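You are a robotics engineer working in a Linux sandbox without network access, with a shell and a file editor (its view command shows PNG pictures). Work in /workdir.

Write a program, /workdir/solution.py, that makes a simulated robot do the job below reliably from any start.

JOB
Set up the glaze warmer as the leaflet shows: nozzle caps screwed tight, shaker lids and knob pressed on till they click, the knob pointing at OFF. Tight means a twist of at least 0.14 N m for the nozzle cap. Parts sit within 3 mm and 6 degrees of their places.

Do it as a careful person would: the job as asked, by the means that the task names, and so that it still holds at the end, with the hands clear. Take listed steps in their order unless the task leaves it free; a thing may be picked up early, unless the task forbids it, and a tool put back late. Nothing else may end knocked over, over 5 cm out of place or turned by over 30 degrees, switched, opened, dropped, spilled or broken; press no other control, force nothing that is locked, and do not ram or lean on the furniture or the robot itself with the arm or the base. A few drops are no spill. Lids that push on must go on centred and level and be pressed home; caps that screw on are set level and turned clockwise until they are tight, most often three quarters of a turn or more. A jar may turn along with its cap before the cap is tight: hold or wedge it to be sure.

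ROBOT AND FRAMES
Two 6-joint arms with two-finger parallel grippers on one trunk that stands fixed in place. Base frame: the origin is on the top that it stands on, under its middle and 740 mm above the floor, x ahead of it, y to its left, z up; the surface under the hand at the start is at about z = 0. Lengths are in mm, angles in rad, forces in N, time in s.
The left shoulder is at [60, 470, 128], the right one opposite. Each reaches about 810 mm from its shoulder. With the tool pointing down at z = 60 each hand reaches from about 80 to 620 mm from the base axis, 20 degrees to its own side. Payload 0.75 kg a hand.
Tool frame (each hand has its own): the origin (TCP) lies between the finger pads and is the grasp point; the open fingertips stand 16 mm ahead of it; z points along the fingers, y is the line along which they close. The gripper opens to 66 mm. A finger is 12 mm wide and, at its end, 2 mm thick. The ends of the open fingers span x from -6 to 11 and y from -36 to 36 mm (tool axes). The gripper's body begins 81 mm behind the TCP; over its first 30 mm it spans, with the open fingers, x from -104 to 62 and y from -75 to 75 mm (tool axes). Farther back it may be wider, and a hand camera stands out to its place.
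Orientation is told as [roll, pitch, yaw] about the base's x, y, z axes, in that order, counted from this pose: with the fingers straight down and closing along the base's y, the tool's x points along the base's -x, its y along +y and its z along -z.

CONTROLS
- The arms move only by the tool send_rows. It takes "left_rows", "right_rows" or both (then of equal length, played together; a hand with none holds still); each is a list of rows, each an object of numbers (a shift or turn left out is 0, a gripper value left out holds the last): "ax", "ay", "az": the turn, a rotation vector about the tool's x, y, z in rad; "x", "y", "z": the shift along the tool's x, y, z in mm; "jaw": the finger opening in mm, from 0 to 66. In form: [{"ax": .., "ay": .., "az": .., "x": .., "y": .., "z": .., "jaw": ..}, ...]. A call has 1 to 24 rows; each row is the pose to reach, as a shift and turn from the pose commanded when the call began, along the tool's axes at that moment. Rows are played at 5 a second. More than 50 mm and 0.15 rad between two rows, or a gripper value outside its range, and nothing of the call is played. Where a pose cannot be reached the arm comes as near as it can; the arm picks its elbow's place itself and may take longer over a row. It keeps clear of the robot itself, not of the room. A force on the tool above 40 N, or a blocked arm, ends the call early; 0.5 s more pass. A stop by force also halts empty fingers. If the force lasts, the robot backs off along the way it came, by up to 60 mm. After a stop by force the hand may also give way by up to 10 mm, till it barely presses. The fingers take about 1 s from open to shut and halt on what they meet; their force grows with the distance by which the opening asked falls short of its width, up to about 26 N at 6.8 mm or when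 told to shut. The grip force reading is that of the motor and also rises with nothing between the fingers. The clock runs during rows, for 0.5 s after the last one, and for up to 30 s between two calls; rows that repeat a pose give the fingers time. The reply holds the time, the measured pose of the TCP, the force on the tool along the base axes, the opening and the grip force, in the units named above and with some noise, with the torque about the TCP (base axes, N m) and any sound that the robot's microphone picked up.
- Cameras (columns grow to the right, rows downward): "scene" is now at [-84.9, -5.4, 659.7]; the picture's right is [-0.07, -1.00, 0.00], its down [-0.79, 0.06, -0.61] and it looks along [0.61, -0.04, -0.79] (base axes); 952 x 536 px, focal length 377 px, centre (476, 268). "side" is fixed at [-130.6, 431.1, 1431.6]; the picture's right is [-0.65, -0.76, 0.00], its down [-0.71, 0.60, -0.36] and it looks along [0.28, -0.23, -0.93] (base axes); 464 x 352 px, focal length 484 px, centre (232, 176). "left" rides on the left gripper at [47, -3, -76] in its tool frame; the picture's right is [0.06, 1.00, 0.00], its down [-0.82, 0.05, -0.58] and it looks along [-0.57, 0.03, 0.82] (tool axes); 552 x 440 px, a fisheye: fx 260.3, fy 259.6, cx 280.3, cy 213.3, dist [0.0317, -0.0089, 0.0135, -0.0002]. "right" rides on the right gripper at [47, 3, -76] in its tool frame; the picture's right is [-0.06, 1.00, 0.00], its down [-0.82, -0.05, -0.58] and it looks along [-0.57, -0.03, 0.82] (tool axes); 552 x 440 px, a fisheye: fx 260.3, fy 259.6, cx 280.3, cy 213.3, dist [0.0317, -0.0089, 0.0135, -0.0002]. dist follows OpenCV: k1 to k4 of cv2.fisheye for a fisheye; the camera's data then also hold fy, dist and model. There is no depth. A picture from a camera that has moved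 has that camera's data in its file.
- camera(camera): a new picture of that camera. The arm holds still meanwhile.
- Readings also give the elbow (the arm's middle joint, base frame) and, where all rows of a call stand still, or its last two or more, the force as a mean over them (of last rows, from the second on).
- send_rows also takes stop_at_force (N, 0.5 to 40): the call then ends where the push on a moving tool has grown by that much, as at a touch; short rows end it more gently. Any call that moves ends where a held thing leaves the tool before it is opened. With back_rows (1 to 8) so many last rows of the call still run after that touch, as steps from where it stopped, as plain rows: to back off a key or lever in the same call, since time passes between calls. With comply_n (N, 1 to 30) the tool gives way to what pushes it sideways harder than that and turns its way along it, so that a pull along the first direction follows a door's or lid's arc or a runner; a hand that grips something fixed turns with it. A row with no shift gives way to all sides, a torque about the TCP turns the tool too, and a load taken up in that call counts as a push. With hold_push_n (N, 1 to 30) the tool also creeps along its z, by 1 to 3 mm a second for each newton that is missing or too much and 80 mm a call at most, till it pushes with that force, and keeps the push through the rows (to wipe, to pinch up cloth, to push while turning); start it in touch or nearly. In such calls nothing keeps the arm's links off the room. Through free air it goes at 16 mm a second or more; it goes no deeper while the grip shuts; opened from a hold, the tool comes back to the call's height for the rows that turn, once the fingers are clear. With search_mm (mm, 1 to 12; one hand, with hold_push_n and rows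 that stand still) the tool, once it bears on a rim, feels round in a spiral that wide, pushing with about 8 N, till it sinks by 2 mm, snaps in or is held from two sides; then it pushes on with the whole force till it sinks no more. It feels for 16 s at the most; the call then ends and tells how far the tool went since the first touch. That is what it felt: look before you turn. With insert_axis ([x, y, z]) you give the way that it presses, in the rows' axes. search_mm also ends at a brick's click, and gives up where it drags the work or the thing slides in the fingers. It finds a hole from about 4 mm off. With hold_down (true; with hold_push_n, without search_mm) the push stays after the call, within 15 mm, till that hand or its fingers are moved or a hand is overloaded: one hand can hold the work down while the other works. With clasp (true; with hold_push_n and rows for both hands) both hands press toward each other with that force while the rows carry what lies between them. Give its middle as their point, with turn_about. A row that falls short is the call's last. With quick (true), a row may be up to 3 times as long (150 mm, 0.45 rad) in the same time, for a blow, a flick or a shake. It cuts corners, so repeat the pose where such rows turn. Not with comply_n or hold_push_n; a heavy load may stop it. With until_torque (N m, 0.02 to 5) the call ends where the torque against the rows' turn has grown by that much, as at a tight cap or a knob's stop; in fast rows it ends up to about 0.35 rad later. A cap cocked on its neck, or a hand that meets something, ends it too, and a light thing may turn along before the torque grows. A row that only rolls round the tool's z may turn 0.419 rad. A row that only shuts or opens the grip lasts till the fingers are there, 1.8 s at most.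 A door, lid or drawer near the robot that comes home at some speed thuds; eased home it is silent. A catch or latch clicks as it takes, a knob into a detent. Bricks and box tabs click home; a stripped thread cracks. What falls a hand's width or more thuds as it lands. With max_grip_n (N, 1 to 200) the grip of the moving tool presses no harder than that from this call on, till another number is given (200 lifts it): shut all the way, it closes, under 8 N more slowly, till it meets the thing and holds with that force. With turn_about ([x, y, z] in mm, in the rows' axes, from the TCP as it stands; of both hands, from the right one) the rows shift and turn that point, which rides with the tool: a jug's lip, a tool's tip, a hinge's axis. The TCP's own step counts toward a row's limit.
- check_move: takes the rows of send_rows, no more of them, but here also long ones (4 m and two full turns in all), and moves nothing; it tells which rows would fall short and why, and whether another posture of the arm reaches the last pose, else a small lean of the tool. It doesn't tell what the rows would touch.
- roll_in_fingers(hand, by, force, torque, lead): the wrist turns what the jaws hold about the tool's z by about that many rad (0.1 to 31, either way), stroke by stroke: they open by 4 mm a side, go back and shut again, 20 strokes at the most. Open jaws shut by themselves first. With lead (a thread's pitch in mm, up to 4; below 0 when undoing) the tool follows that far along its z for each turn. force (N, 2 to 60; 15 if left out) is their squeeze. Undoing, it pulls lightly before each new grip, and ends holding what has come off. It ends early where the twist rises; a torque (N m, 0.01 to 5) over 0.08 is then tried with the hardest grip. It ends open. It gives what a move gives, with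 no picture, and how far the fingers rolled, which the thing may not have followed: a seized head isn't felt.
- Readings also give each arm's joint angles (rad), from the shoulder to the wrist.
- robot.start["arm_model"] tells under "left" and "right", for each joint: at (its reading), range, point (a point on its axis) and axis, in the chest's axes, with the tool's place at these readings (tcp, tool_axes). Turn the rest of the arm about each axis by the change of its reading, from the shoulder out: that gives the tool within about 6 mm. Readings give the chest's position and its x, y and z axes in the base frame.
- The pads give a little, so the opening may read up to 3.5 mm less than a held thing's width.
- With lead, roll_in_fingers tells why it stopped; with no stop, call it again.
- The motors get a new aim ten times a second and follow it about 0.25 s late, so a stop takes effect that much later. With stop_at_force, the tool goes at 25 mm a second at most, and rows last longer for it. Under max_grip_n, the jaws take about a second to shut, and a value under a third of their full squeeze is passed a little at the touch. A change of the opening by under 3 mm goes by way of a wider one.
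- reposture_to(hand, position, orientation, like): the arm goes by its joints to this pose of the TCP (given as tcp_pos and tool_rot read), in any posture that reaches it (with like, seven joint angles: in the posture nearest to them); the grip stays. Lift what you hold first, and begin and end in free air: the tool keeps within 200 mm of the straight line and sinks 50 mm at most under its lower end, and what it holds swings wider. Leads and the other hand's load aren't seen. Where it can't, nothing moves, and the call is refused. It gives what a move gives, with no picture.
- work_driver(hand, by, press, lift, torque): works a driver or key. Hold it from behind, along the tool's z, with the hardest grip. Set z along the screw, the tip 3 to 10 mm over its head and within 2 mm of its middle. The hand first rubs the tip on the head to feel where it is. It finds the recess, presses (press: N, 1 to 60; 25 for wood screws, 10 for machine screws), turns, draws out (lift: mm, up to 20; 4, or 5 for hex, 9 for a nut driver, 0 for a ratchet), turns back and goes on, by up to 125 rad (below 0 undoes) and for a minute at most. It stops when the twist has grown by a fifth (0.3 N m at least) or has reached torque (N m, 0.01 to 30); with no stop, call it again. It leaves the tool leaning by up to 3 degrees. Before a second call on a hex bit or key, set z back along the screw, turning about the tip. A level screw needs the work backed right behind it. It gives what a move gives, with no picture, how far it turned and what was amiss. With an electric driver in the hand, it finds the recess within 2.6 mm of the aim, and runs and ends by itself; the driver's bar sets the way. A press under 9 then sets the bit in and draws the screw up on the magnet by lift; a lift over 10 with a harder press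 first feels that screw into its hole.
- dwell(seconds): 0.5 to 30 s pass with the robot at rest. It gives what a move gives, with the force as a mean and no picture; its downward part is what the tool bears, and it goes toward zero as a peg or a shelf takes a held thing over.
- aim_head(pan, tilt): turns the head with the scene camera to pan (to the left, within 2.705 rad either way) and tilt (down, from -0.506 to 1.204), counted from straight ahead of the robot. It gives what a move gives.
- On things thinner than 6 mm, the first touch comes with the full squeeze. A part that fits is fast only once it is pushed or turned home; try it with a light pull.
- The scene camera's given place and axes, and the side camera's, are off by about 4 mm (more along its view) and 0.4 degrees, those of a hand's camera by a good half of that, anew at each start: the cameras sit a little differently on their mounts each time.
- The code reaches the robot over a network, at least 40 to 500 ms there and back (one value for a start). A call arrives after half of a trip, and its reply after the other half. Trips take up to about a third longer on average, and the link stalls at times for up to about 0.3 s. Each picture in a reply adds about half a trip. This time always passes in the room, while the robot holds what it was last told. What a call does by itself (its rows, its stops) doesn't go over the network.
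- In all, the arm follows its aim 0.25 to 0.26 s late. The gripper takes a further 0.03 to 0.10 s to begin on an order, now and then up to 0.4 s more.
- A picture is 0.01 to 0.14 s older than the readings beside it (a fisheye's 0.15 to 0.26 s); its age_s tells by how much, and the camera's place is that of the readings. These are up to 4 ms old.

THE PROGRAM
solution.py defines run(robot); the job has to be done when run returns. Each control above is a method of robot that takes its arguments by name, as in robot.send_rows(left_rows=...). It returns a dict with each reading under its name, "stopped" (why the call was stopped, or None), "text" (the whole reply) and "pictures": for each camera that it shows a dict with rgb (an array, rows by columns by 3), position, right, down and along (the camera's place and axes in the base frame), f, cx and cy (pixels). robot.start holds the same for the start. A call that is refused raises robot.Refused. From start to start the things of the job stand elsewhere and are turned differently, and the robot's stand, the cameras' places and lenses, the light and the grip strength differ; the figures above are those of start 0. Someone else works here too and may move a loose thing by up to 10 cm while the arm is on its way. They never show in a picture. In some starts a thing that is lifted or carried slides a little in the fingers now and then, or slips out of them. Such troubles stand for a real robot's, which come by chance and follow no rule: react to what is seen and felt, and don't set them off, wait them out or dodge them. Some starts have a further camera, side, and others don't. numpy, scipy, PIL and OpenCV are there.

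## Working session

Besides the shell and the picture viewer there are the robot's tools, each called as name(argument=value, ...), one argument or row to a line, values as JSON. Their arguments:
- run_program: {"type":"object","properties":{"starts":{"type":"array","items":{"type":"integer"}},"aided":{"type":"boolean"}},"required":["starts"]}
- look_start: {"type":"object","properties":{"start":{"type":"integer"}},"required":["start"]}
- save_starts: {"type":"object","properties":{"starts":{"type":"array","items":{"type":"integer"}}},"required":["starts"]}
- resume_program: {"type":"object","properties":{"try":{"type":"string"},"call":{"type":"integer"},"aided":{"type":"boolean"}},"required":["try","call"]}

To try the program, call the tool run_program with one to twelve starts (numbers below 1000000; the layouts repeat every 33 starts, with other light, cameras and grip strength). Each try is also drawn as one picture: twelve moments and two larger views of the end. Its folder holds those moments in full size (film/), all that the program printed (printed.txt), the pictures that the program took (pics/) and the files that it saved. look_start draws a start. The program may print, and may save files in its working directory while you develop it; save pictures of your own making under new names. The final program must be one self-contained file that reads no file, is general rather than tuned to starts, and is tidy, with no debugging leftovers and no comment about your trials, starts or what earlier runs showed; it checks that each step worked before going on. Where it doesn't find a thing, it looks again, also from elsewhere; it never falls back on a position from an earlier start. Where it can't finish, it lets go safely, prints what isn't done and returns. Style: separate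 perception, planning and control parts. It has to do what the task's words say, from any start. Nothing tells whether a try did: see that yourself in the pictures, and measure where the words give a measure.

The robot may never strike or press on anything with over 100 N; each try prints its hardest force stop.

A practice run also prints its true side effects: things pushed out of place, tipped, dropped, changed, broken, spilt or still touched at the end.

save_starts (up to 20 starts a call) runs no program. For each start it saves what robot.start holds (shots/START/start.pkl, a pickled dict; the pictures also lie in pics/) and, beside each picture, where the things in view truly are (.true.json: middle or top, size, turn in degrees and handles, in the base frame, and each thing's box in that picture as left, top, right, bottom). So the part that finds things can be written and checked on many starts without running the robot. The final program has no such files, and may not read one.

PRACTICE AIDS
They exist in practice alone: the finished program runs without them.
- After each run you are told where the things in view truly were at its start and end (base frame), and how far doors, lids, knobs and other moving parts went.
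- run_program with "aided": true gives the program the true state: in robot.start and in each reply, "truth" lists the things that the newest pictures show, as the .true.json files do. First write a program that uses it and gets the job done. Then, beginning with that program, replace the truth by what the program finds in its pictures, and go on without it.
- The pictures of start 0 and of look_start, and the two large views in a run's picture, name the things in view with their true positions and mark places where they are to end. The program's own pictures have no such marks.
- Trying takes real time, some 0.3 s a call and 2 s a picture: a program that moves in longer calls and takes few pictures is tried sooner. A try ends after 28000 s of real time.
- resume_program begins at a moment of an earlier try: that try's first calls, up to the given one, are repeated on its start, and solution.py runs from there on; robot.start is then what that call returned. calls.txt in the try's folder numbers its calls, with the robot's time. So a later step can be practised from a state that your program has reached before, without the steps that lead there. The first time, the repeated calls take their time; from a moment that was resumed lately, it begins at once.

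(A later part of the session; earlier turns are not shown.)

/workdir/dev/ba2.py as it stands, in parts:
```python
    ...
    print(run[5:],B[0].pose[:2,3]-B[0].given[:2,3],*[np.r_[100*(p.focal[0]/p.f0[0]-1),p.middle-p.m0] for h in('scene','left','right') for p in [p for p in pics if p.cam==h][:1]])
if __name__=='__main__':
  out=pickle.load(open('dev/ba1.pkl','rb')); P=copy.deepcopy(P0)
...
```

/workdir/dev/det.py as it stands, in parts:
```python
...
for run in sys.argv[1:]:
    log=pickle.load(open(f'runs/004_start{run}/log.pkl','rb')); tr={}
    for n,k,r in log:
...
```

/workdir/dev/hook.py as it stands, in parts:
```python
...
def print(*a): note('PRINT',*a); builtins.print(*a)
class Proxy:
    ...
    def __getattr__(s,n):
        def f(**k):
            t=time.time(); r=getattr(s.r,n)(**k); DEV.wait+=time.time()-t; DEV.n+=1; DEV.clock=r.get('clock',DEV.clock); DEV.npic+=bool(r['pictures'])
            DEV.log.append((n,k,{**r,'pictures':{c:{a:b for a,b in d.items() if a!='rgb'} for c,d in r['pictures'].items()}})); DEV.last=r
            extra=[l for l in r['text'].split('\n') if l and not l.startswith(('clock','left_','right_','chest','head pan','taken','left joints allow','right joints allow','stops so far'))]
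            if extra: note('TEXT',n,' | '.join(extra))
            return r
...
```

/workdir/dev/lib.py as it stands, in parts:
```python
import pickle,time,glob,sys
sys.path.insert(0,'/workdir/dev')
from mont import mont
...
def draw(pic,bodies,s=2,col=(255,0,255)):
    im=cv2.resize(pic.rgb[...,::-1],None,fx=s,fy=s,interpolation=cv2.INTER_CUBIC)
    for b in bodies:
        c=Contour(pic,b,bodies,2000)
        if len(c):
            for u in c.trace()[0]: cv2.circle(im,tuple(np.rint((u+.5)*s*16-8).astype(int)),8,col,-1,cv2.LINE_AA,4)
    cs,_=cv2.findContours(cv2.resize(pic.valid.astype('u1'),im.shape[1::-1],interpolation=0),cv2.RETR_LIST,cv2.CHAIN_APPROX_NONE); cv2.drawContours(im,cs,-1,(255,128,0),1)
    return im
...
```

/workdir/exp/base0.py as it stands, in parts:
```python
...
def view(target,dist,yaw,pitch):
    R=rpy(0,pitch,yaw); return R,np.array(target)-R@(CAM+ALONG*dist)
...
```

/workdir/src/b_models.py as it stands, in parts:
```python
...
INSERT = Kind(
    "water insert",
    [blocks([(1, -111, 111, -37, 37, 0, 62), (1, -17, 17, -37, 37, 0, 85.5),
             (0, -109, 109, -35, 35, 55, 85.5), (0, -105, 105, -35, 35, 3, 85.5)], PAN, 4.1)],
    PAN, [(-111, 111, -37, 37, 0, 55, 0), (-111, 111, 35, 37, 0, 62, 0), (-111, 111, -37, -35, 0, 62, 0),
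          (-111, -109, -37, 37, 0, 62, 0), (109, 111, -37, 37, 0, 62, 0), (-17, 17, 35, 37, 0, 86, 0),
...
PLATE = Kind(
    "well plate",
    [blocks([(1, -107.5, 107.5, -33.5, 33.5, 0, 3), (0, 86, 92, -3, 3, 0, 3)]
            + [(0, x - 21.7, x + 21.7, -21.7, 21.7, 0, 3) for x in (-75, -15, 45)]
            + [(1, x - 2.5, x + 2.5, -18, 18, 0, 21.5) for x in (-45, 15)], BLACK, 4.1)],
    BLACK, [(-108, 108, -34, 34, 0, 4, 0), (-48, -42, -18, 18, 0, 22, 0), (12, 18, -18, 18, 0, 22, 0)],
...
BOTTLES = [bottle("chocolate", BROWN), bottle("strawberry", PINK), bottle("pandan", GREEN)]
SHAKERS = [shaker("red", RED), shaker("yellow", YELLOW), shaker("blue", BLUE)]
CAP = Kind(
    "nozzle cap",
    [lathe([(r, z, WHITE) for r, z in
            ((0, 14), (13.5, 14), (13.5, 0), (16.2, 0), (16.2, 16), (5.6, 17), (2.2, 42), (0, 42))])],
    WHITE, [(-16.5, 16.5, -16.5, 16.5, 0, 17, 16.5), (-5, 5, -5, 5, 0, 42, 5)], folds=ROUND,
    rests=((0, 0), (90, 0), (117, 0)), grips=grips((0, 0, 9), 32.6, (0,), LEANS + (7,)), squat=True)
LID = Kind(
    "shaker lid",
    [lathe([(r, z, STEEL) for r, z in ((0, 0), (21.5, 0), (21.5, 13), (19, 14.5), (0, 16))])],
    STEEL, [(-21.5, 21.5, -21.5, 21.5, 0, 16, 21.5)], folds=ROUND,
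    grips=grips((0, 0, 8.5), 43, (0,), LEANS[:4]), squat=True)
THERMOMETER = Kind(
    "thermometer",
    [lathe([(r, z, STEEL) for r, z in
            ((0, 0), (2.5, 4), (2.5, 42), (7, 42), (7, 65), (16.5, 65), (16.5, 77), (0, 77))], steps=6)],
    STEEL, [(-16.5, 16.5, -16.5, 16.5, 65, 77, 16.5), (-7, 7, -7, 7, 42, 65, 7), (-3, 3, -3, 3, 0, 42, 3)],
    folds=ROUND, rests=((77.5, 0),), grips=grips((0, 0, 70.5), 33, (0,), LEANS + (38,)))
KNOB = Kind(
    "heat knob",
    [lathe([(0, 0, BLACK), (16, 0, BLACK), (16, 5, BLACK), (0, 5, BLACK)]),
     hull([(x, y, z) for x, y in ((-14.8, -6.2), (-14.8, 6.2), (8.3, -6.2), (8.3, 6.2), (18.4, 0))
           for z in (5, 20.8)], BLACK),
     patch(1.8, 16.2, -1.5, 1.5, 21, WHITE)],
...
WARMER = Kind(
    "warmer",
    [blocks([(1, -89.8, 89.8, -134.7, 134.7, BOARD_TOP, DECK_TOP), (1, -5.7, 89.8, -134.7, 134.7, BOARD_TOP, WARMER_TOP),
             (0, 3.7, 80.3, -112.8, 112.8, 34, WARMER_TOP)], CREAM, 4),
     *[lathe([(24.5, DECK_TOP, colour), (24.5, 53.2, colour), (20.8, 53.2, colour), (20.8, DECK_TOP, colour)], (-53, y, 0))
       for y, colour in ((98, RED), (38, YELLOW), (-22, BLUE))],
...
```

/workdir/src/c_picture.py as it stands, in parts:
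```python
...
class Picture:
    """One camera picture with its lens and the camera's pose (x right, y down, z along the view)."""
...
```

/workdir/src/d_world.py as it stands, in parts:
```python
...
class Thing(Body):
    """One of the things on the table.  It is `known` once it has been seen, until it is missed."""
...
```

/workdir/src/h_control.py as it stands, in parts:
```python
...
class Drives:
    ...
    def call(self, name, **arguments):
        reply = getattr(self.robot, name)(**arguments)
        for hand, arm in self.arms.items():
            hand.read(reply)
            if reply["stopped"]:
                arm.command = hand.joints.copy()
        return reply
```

```bash
cd /workdir && cat dev/mont.py; cat > dev/view.py <<'E'
"""python3 dev/view.py run call[,call..] [crop x0,y0,x1,y1] [scale] [raw]"""
import sys; sys.path.insert(0,'/workdir/dev')
from lib import *
import functools
@functools.cache
def load_run(run):
    d,=glob.glob(f'/workdir/runs/{run.split("_")[0]}_start{run.split("_")[1]}'); log,sn=pickle.load(open(d+'/log.pkl','rb'))
    files=sorted(f for f in glob.glob(d+'/pics/*.png') if '/000_' not in f)
    return d,log,{s['n']:s for s in sn},files
def snap(run,n):
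    d,log,sn,files=load_run(run); s=sn[n]; data=dict(log[n][2]['pictures'][s['cam']]); data['rgb']=cv2.imread(files[s['npic']-1])[...,::-1].copy()
    p=Picture(data); p.pose=s['pose']; p.doubt=s['doubt']
    kinds=(INSERT, PLATE, *BOTTLES, *SHAKERS, KNOB, THERMOMETER, *[CAP, LID] * 3)
    parts=[Thing(k,q[0]) for k,q in zip(kinds,s['parts'])]
    for t,q in zip(parts,s['parts']): t.known,t.seated=q[1:3]
    return p,s,parts,Thing(WARMER,s['warmer'])
if __name__=='__main__':
    a=sys.argv; crop=[int(x) for x in a[3].split(',')] if len(a)>3 and a[3]!='-' else [0,0,552,440]; sc=float(a[4]) if len(a)>4 else 1; mode=a[5] if len(a)>5 else 'd'
    ims=[]
    for n in a[2].split(','):
        run=a[1]
        if ':' in n: run,n=n.split(':')
        p,s,parts,w=snap(run,int(n))
        for m in mode:
            im=draw(p,[w]+[t for t in parts if t.known] if m=='d' else [],sc); im=im[int(crop[1]*sc):int(crop[3]*sc),int(crop[0]*sc):int(crop[2]*sc)].copy(); cv2.putText(im,n,(4,16),0,.55,(0,255,255),2); ims.append(im)
    k=max(1,min(len(ims),1700//ims[0].shape[1])); ims+=[ims[0]*0]*(-len(ims)%k)
    cv2.imwrite('/workdir/v/a.png',np.vstack([np.hstack(ims[i:i+k]) for i in range(0,len(ims),k)]))
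E
ls runs/005_start13/pics | head -8; OMP_NUM_THREADS=1 python3 dev/view.py 005_13 56,77,98,143,184,239,005_21:104,005_21:182,005_21:298
```

```text
import cv2, numpy as np, sys
def mont(ims, cols, out=None, labels=None):
    h=max(i.shape[0] for i in ims); w=max(i.shape[1] for i in ims)
    rows=(len(ims)+cols-1)//cols
    M=np.zeros((rows*h,cols*w,3),np.uint8)
    for k,i in enumerate(ims):
        if i.ndim==2: i=cv2.cvtColor(i,cv2.COLOR_GRAY2BGR)
        i=i.copy()
        if labels: cv2.putText(i,str(labels[k]),(3,14),0,0.45,(0,255,255),1)
        M[k//cols*h:k//cols*h+i.shape[0],k%cols*w:k%cols*w+i.shape[1]]=i
    if out: cv2.imwrite(out,M)
    return M
000_left.json
000_left.png
000_right.json
000_right.png
000_scene.json
000_scene.png
000_side.json
000_side.png
```

View /workdir/v/a.png

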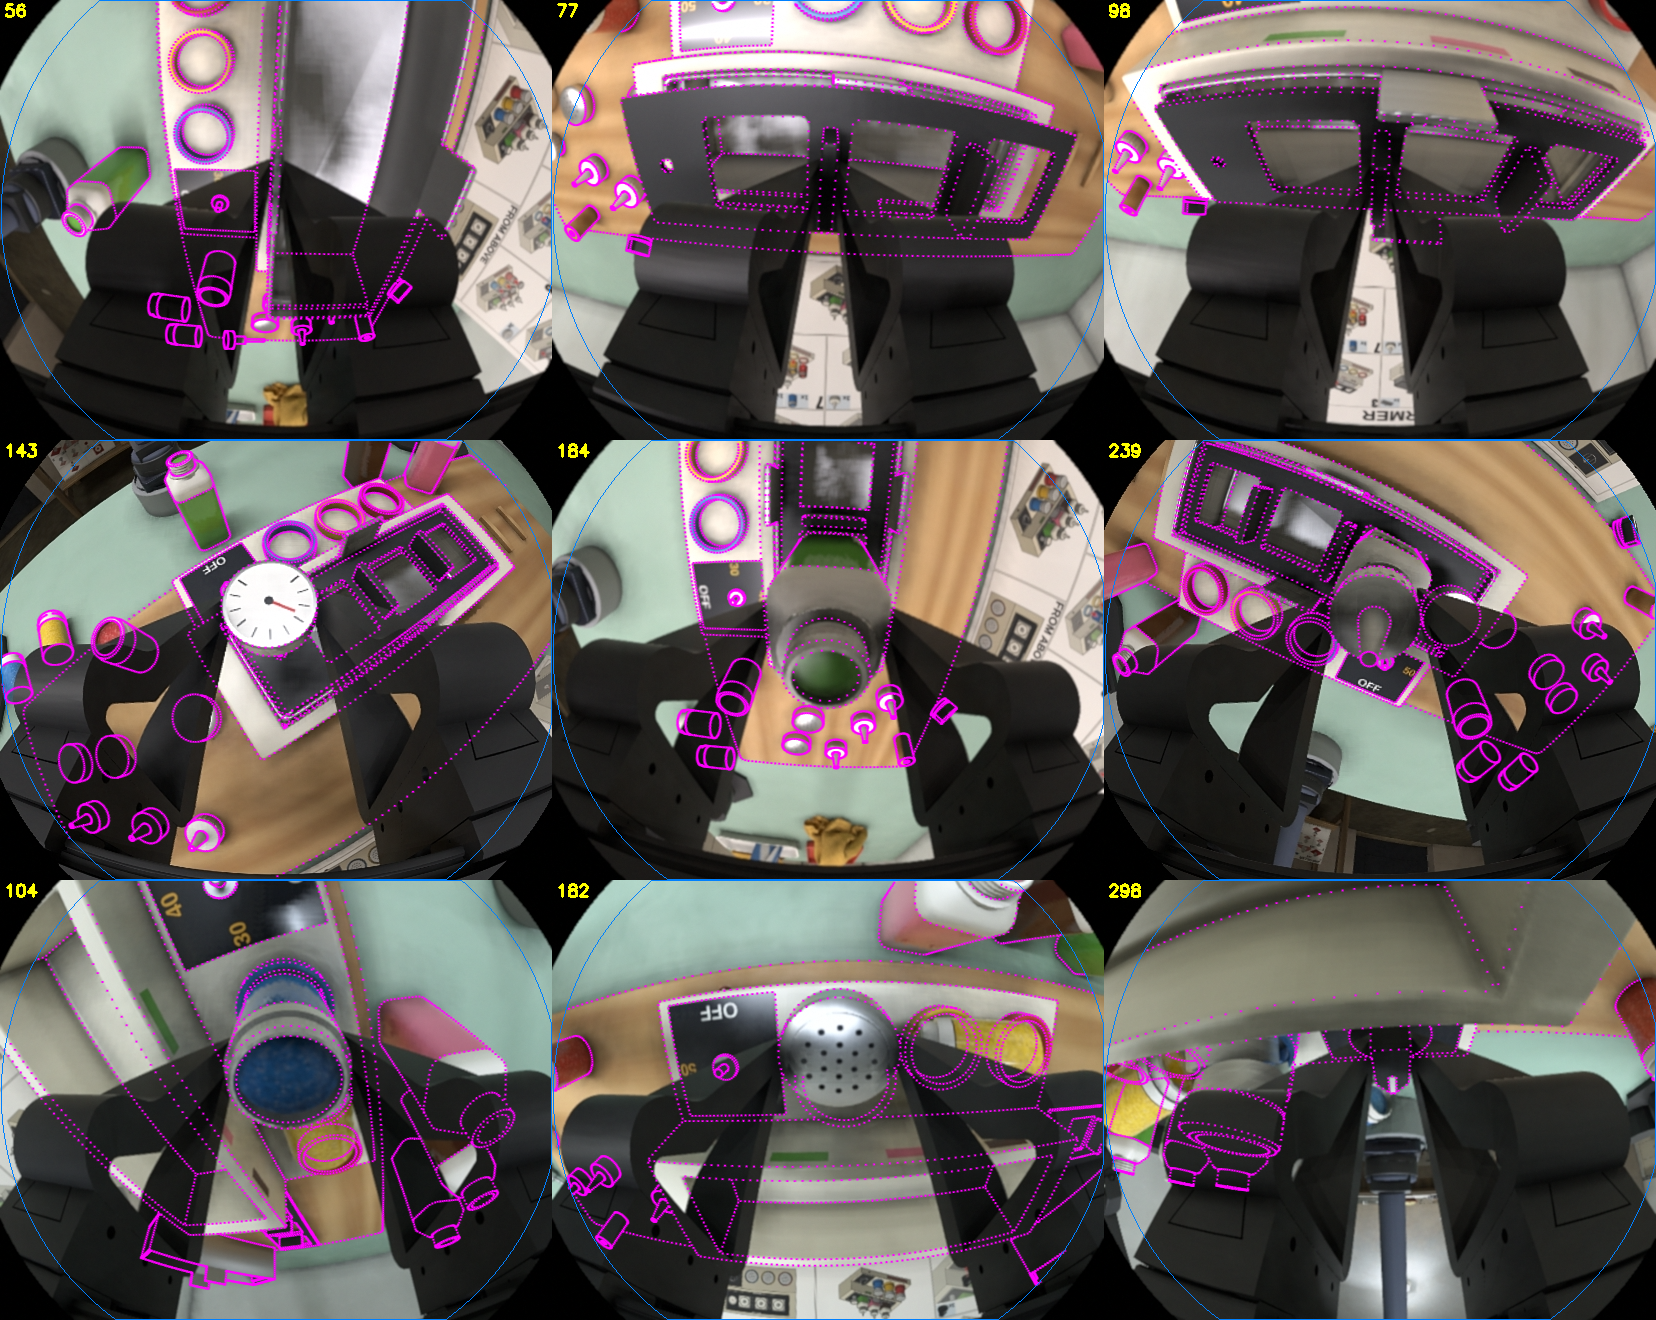

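```bash
cd /workdir && grep "   pic" runs/005_start21/notes.txt | awk '{printf "%s:%s ", $1,$5}'; echo; grep "   pic" runs/005_start13/notes.txt | awk '{printf "%s:%s ", $1,$5}'; OMP_NUM_THREADS=1 python3 dev/view.py 005_21 88,90,96,26,28,34,154,156,162 180,90,380,270 2.8 r
```

```text
26:yellow 28:yellow 34:yellow 36:yellow 42:yellow 48:yellow 54:yellow 60:yellow 67:yellow 69:yellow 75:yellow 82:yellow 84:yellow 88:blue 90:blue 96:blue 98:blue 104:blue 109:blue 112:blue 116:blue 122:blue 124:blue 127:blue 132:blue 137:blue 142:blue 147:blue 149:blue 152:blue 154:shaker 156:shaker 162:shaker 164:shaker 172:shaker 174:shaker 180:shaker 182:shaker 188:shaker 194:shaker 200:shaker 206:shaker 210:shaker 212:shaker 219:shaker 223:shaker 225:shaker 227:shaker 233:shaker 235:shaker 241:shaker 246:shaker 251:shaker 257:shaker 263:shaker 265:shaker 272:shaker 276:shaker 278:heat 280:heat 286:heat 288:heat 293:heat 298:heat 300:heat 302:heat 309:heat 313:heat 
26:water 28:water 34:water 36:water 41:water 46:water 51:water 56:water 62:water 64:water 67:water 69:well 71:well 75:well 77:well 83:well 88:well 93:well 98:well 104:well 106:well 109:well 112:thermometer 114:thermometer 119:thermometer 121:thermometer 127:thermometer 133:thermometer 138:thermometer 143:thermometer 145:thermometer 147:thermometer 150:thermometer 153:pandan 155:pandan 161:pandan 163:pandan 169:pandan 174:pandan 179:pandan 184:pandan 190:pandan 192:pandan 195:pandan 198:nozzle 200:nozzle 204:nozzle 206:nozzle 210:nozzle 212:nozzle 214:nozzle 219:nozzle 221:nozzle 227:nozzle 232:nozzle 234:nozzle 239:nozzle 245:nozzle 247:nozzle 251:nozzle 
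```

View /workdir/v/a.png

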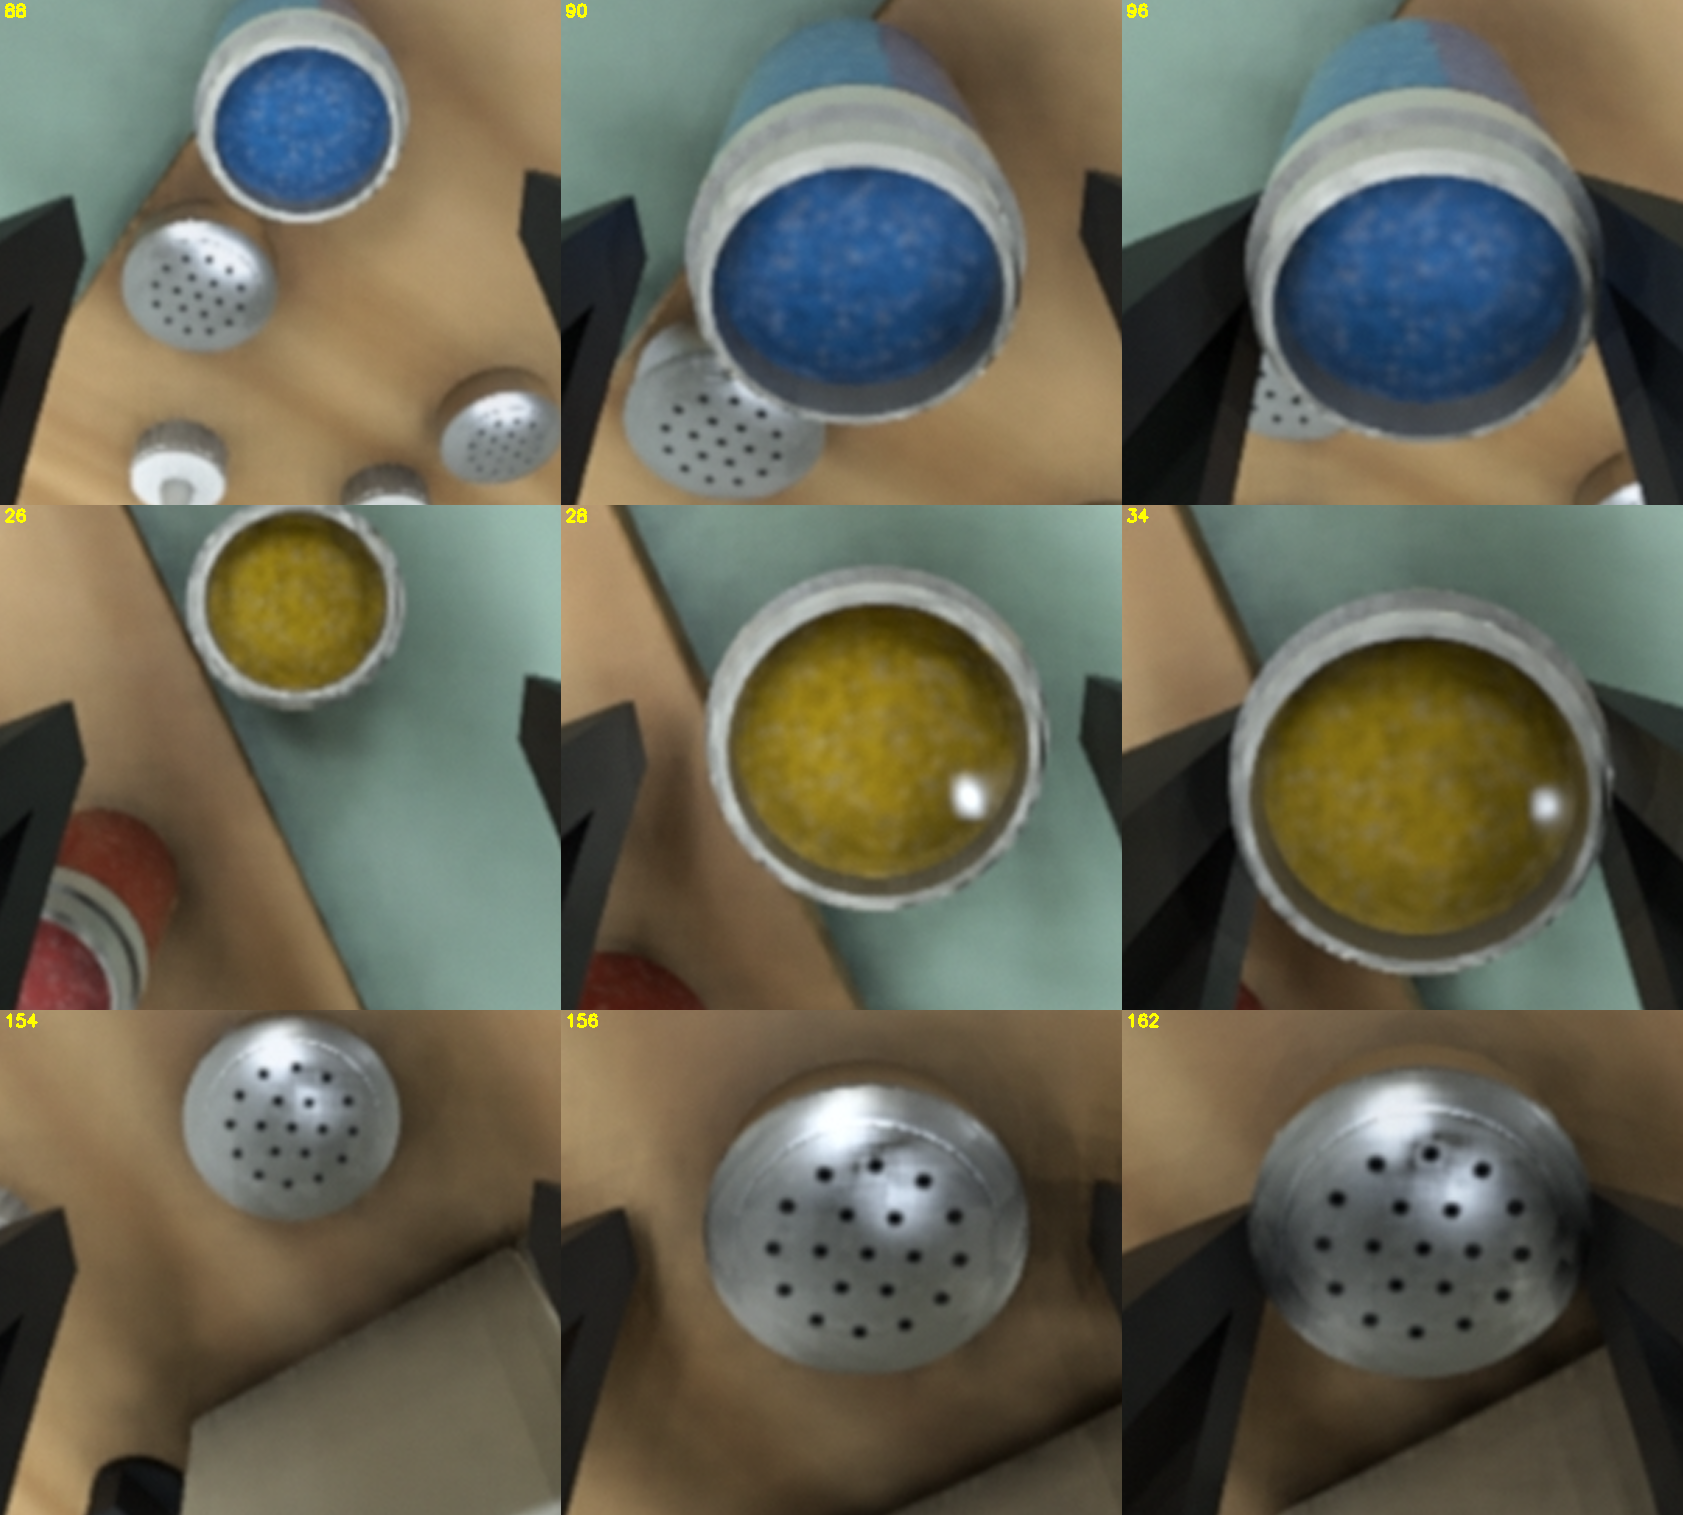

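```bash
cd /workdir && OMP_NUM_THREADS=1 python3 dev/view.py 005_13 198,200,204,247,251,153,114,119,150,005_21:278,005_21:280,005_21:286 190,70,370,250 2.3 r
```

```text
(no output)
```

View /workdir/v/a.png

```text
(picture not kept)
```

```bash
cd /workdir && cat dev/ba2.py; head -30 dev/pshapes.py; python3 - <<'E'
import json
for t in json.load(open('/workdir/shots/8/pics/000_scene.true.json')) if isinstance(json.load(open('/workdir/shots/8/pics/000_scene.true.json')),list) else list(json.load(open('/workdir/shots/8/pics/000_scene.true.json')).values())[0]: print({k:v for k,v in t.items() if k in('name','size')})
E
```

```text
exec(open('/workdir/dev/ba1.py').read().split("if __name__")[0])
from scipy.spatial import cKDTree
import copy
def ba(out,P,blurs,fixed=(),intr=True):
  Pi=copy.deepcopy(P)
  idx={}; n=0
  for k in P:
    idx[k]=np.arange(n,n+len(P[k])); n+=len(P[k])
  for run,B,pics,tr in out:
    for o in B+pics:
        idx[id(o)]=np.arange(n,n+6); n+=6
        if not hasattr(o,'given'): o.given=o.pose
    for h in('scene','left','right'): idx[run,h]=np.arange(n,n+3); n+=3
    for p in pics:
        if not hasattr(p,'f0'): p.f0=p.focal.copy(); p.m0=p.middle.copy()
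  for blur in blurs:
    D={}
    for k in P:
        def feat(p):
            S=build(k,p,0); t=unit(np.vstack([s.spans for s in S])); return np.c_[np.vstack([s.points for s in S]),3*abs(t),1.*np.vstack([s.sides.sum(1) for s in S])]
        f=feat(P[k]); d=[]
        for a in P[k]:
            for eps in (.05,-.05):
                g=feat({**P[k],a:P[k][a]+eps})
                if len(g)==len(f): break
            dd=(g[cKDTree(g).query(f)[1],:3]-f[:,:3])/eps; dd[length(dd)>4]=0; d.append(dd)
        D[k]=cKDTree(f[:,:3]),np.stack(d,1)
    H=np.zeros((n,n)); g=np.zeros(n); cache={}; tot=np.zeros(3)
    def prior(i,info,e): H[np.ix_(i,i)]+=info; g[i]-=info@e
    for k in P: prior(idx[k],np.diag([1e5 if (k,a) in fixed else 1/4 for a in P[k]]),np.array([P[k][a]-Pi[k][a] for a in P[k]]))
    for run,B,pics,tr in out:
        for b in B:
            if (b.kind,b.col) not in cache: cache[b.kind,b.col]=build(b.kind,P[b.kind],b.col)
            b.solids=cache[b.kind,b.col]
            C=spread([1e-5,1e-5,1e-5],[5,5,.01]) if b.kind=='station' else spread([1e-4,1e-4,.4*DEG],[.2,.2,.02])
            if b.kind=='knob': C=spread([1e-4,1e-4,.4*DEG],[1,1,.02])
            prior(idx[id(b)],np.linalg.inv(getattr(b,'C',C)),twist_between(b.given,b.pose))
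        for h in('scene','left','right'):
            p=[p for p in pics if p.cam==h]
            prior(idx[run,h],np.diag([1e4,.1,.1] if intr else [1e12,1e6,1e6]),np.r_[p[0].focal[0]/p[0].f0[0]-1,p[0].middle-p[0].m0] if p else np.zeros(3))
        for p in pics:
            prior(idx[id(p)],np.linalg.inv(spread(.4*DEG,4) if p.cam=='scene' else spread(3*DEG,8)),twist_between(p.given,p.pose)); p.n=0
            for b in B:
                c=Contour(p,b,B,700 if b.kind=='station' else 200)
                if len(c)<4: continue
                c.scan(np.ceil(2.5*blur+1)); pts,gaps,w,rates=c.match(blur)
                tot+=[w.sum(),len(w),(w*gaps**2).sum()]; p.n+=w.sum()
                tree,d=D[b.kind]; dl=d[tree.query(c.points)[1]]
                J=np.c_[cross(pts-b.pose[:3,3],rates),rates,-cross(pts-p.eye,rates),-rates,np.einsum('nkj,nj->nk',dl,rates@b.pose[:3,:3]),((c.pixels-p.middle)*c.normals).sum(1),c.normals]
                i=np.r_[idx[id(b)],idx[id(p)],idx[b.kind],idx[run,p.cam]]; w=w*np.minimum(c.extent/8,1)/(.3+.25*blur)**2
                H[np.ix_(i,i)]+=J.T@(J*w[:,None]); g[i]+=J.T@(gaps*w)
    s=np.linalg.solve(H,g)*1.15
    for k in P:
        for a,v in zip(P[k],s[idx[k]]): P[k][a]=round(float(P[k][a]+np.clip(v,-1.5,1.5)),2)
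    for run,B,pics,tr in out:
        for o in B+pics: o.pose=twisted(o.pose,s[idx[id(o)]])
        for p in pics: e=s[idx[run,p.cam]]; p.focal=p.focal*(1+e[0]); p.middle=p.middle+e[1:]
    print(blur,'match %.3f rms %.3f'%(tot[0]/tot[1],np.sqrt(tot[2]/tot[0])),flush=True)
  for k in P: print(k,' '.join(f'{a}={v:.1f}' for a,v in P[k].items()))
  for run,B,pics,tr in out:
    print(run[5:],B[0].pose[:2,3]-B[0].given[:2,3],*[np.r_[100*(p.focal[0]/p.f0[0]-1),p.middle-p.m0] for h in('scene','left','right') for p in [p for p in pics if p.cam==h][:1]])
if __name__=='__main__':
  out=pickle.load(open('dev/ba1.pkl','rb')); P=copy.deepcopy(P0)
  P['station'].update(ri=21,ro=24,rz=48)
  ba(out,P,(2.5,2.5,2,2,2,2,1.5,1.5,1.5,1.2,1.2,1,1,1,1,.8,.8,.8))
  pickle.dump((out,P),open('dev/ba2.pkl','wb'))
  run,B,pics,tr=out[0]
  mont([draw(pics[i],B,1.5) for i in (9,20)],2,'v/a.png')
FISHEYE_CIRCLE=280; EDGE_SLOPE=0.05
(TABLE,WOOD,CREAM,WHITE,STEEL,BLACK,BROWN,PINK,GREEN,RED,YELLOW,BLUE,PAN,UNKNOWN)=range(14)
GROUND_TONES=np.array([(5.05,-.125,.13),(4.92,.22,.345)])
exec(open("/workdir/dev/colours.py").read())
P0=dict(
 station=dict(hx=93,hy=136,deck=40,step=-5,top=83,cx0=5,cx1=84,cy=114,floor=20,rx=-54,ry=39,rp=60,ri=22,ro=25.5,rz=47,dx0=-88,dx1=-13,dy0=-127,dy1=-58,kx=-48,ky=-92,kr=8,kz=42,sr=3,sz=52,bx=47,by=0,bhx=155,bhy=420,px=167,py=-330,pr=12,pz=55),
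 insert=dict(hx=111.5,hy=38,h=66,tab=16,H=86,wall=2,ledge=6,lz=56,fl=2),
 plate=dict(hx=107.5,hy=33.5,t=4,H=22,w0=-76,wp=60,wh=23,fin=2,fy=18,hole=91,hr=3.5),
 bottle=dict(h=21,r=7,z1=80,z2=93,z3=102,r3=14.5,rn=13,H=118,ri=10.5),
 shaker=dict(r=20,z1=44,z2=50,rn=19,H=60,ri=16.5),
 cap=dict(r=16.3,h=17,rt=15.3,rn=5.5,r2=2,H=42,ri=13.5),
 lid=dict(r=21.5,h=12,r2=19,h2=15,H=16),
 thermo=dict(rs=2.5,z1=42,r1=7,z2=65,r2=16.5,H=77),
 knob=dict(r=16,h=6,w=6.5,x0=-14.5,x1=10,x2=19,H=21,l0=4,l1=17.5,lw=1.5))
def build(n,p,col=None):
    p=type('P',(),p)
    if n=='station':
        return [blocks([(1,-p.hx,p.hx,-p.hy,p.hy,12,p.deck),(1,p.step,p.hx,-p.hy,p.hy,12,p.top),(0,p.cx0,p.cx1,-p.cy,p.cy,p.floor,p.top)],CREAM,4),
          *[lathe([(p.ro,p.deck,c),(p.ro,p.rz,c),(p.ri,p.rz,c),(p.ri,p.deck,c)],(p.rx,p.ry+k*p.rp,0)) for k,c in((1,RED),(0,YELLOW),(-1,BLUE))],
          patch(p.dx0,p.dx1,p.dy0,p.dy1,p.deck+.3,BLACK),
          lathe([(p.kr,p.deck,STEEL),(p.kr,p.kz,STEEL),(p.sr,p.kz,STEEL),(p.sr,p.sz,STEEL),(0,p.sz,STEEL)],(p.kx,p.ky,0),4),
          lathe([(10,0,WOOD,p.bhx-10,p.bhy-10),(10,12,WOOD,p.bhx-10,p.bhy-10),(0,12,WOOD)],(p.bx,p.by,0),3,7.3),
          lathe([(p.pr,12,WOOD),(p.pr,p.pz,WOOD),(3.5,p.pz,BLACK),(0,p.pz,BLACK)],(p.px,p.py,0),5)]
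    if n=='insert':
        a,b=p.hx-p.wall,p.hy-p.wall
        return [blocks([(1,-p.hx,p.hx,-p.hy,p.hy,0,p.h),(1,-p.tab,p.tab,-p.hy,p.hy,0,p.H),(0,-a,a,-b,b,p.lz,p.H),(0,-a+p.ledge,a-p.ledge,-b,b,p.fl,p.H)],PAN,4.1)]
    if n=='plate':
        return [blocks([(1,-p.hx,p.hx,-p.hy,p.hy,0,p.t)]+[(0,p.w0+k*p.wp-p.wh,p.w0+k*p.wp+p.wh,-p.wh,p.wh,0,p.t) for k in range(3)]+[(1,p.w0+k*p.wp-p.fin,p.w0+k*p.wp+p.fin,-p.fy,p.fy,0,p.H) for k in (.5,1.5)],BLACK,4.1),
           lathe([(p.hr,p.t+.05,BLACK),(0,p.t+.05,BLACK)],(p.hole,0,0),4)]
    if n=='bottle':Traceback (most recent call last):
  File "<stdin>", line 2, in <module>
TypeError: 'float' object is not iterable
```

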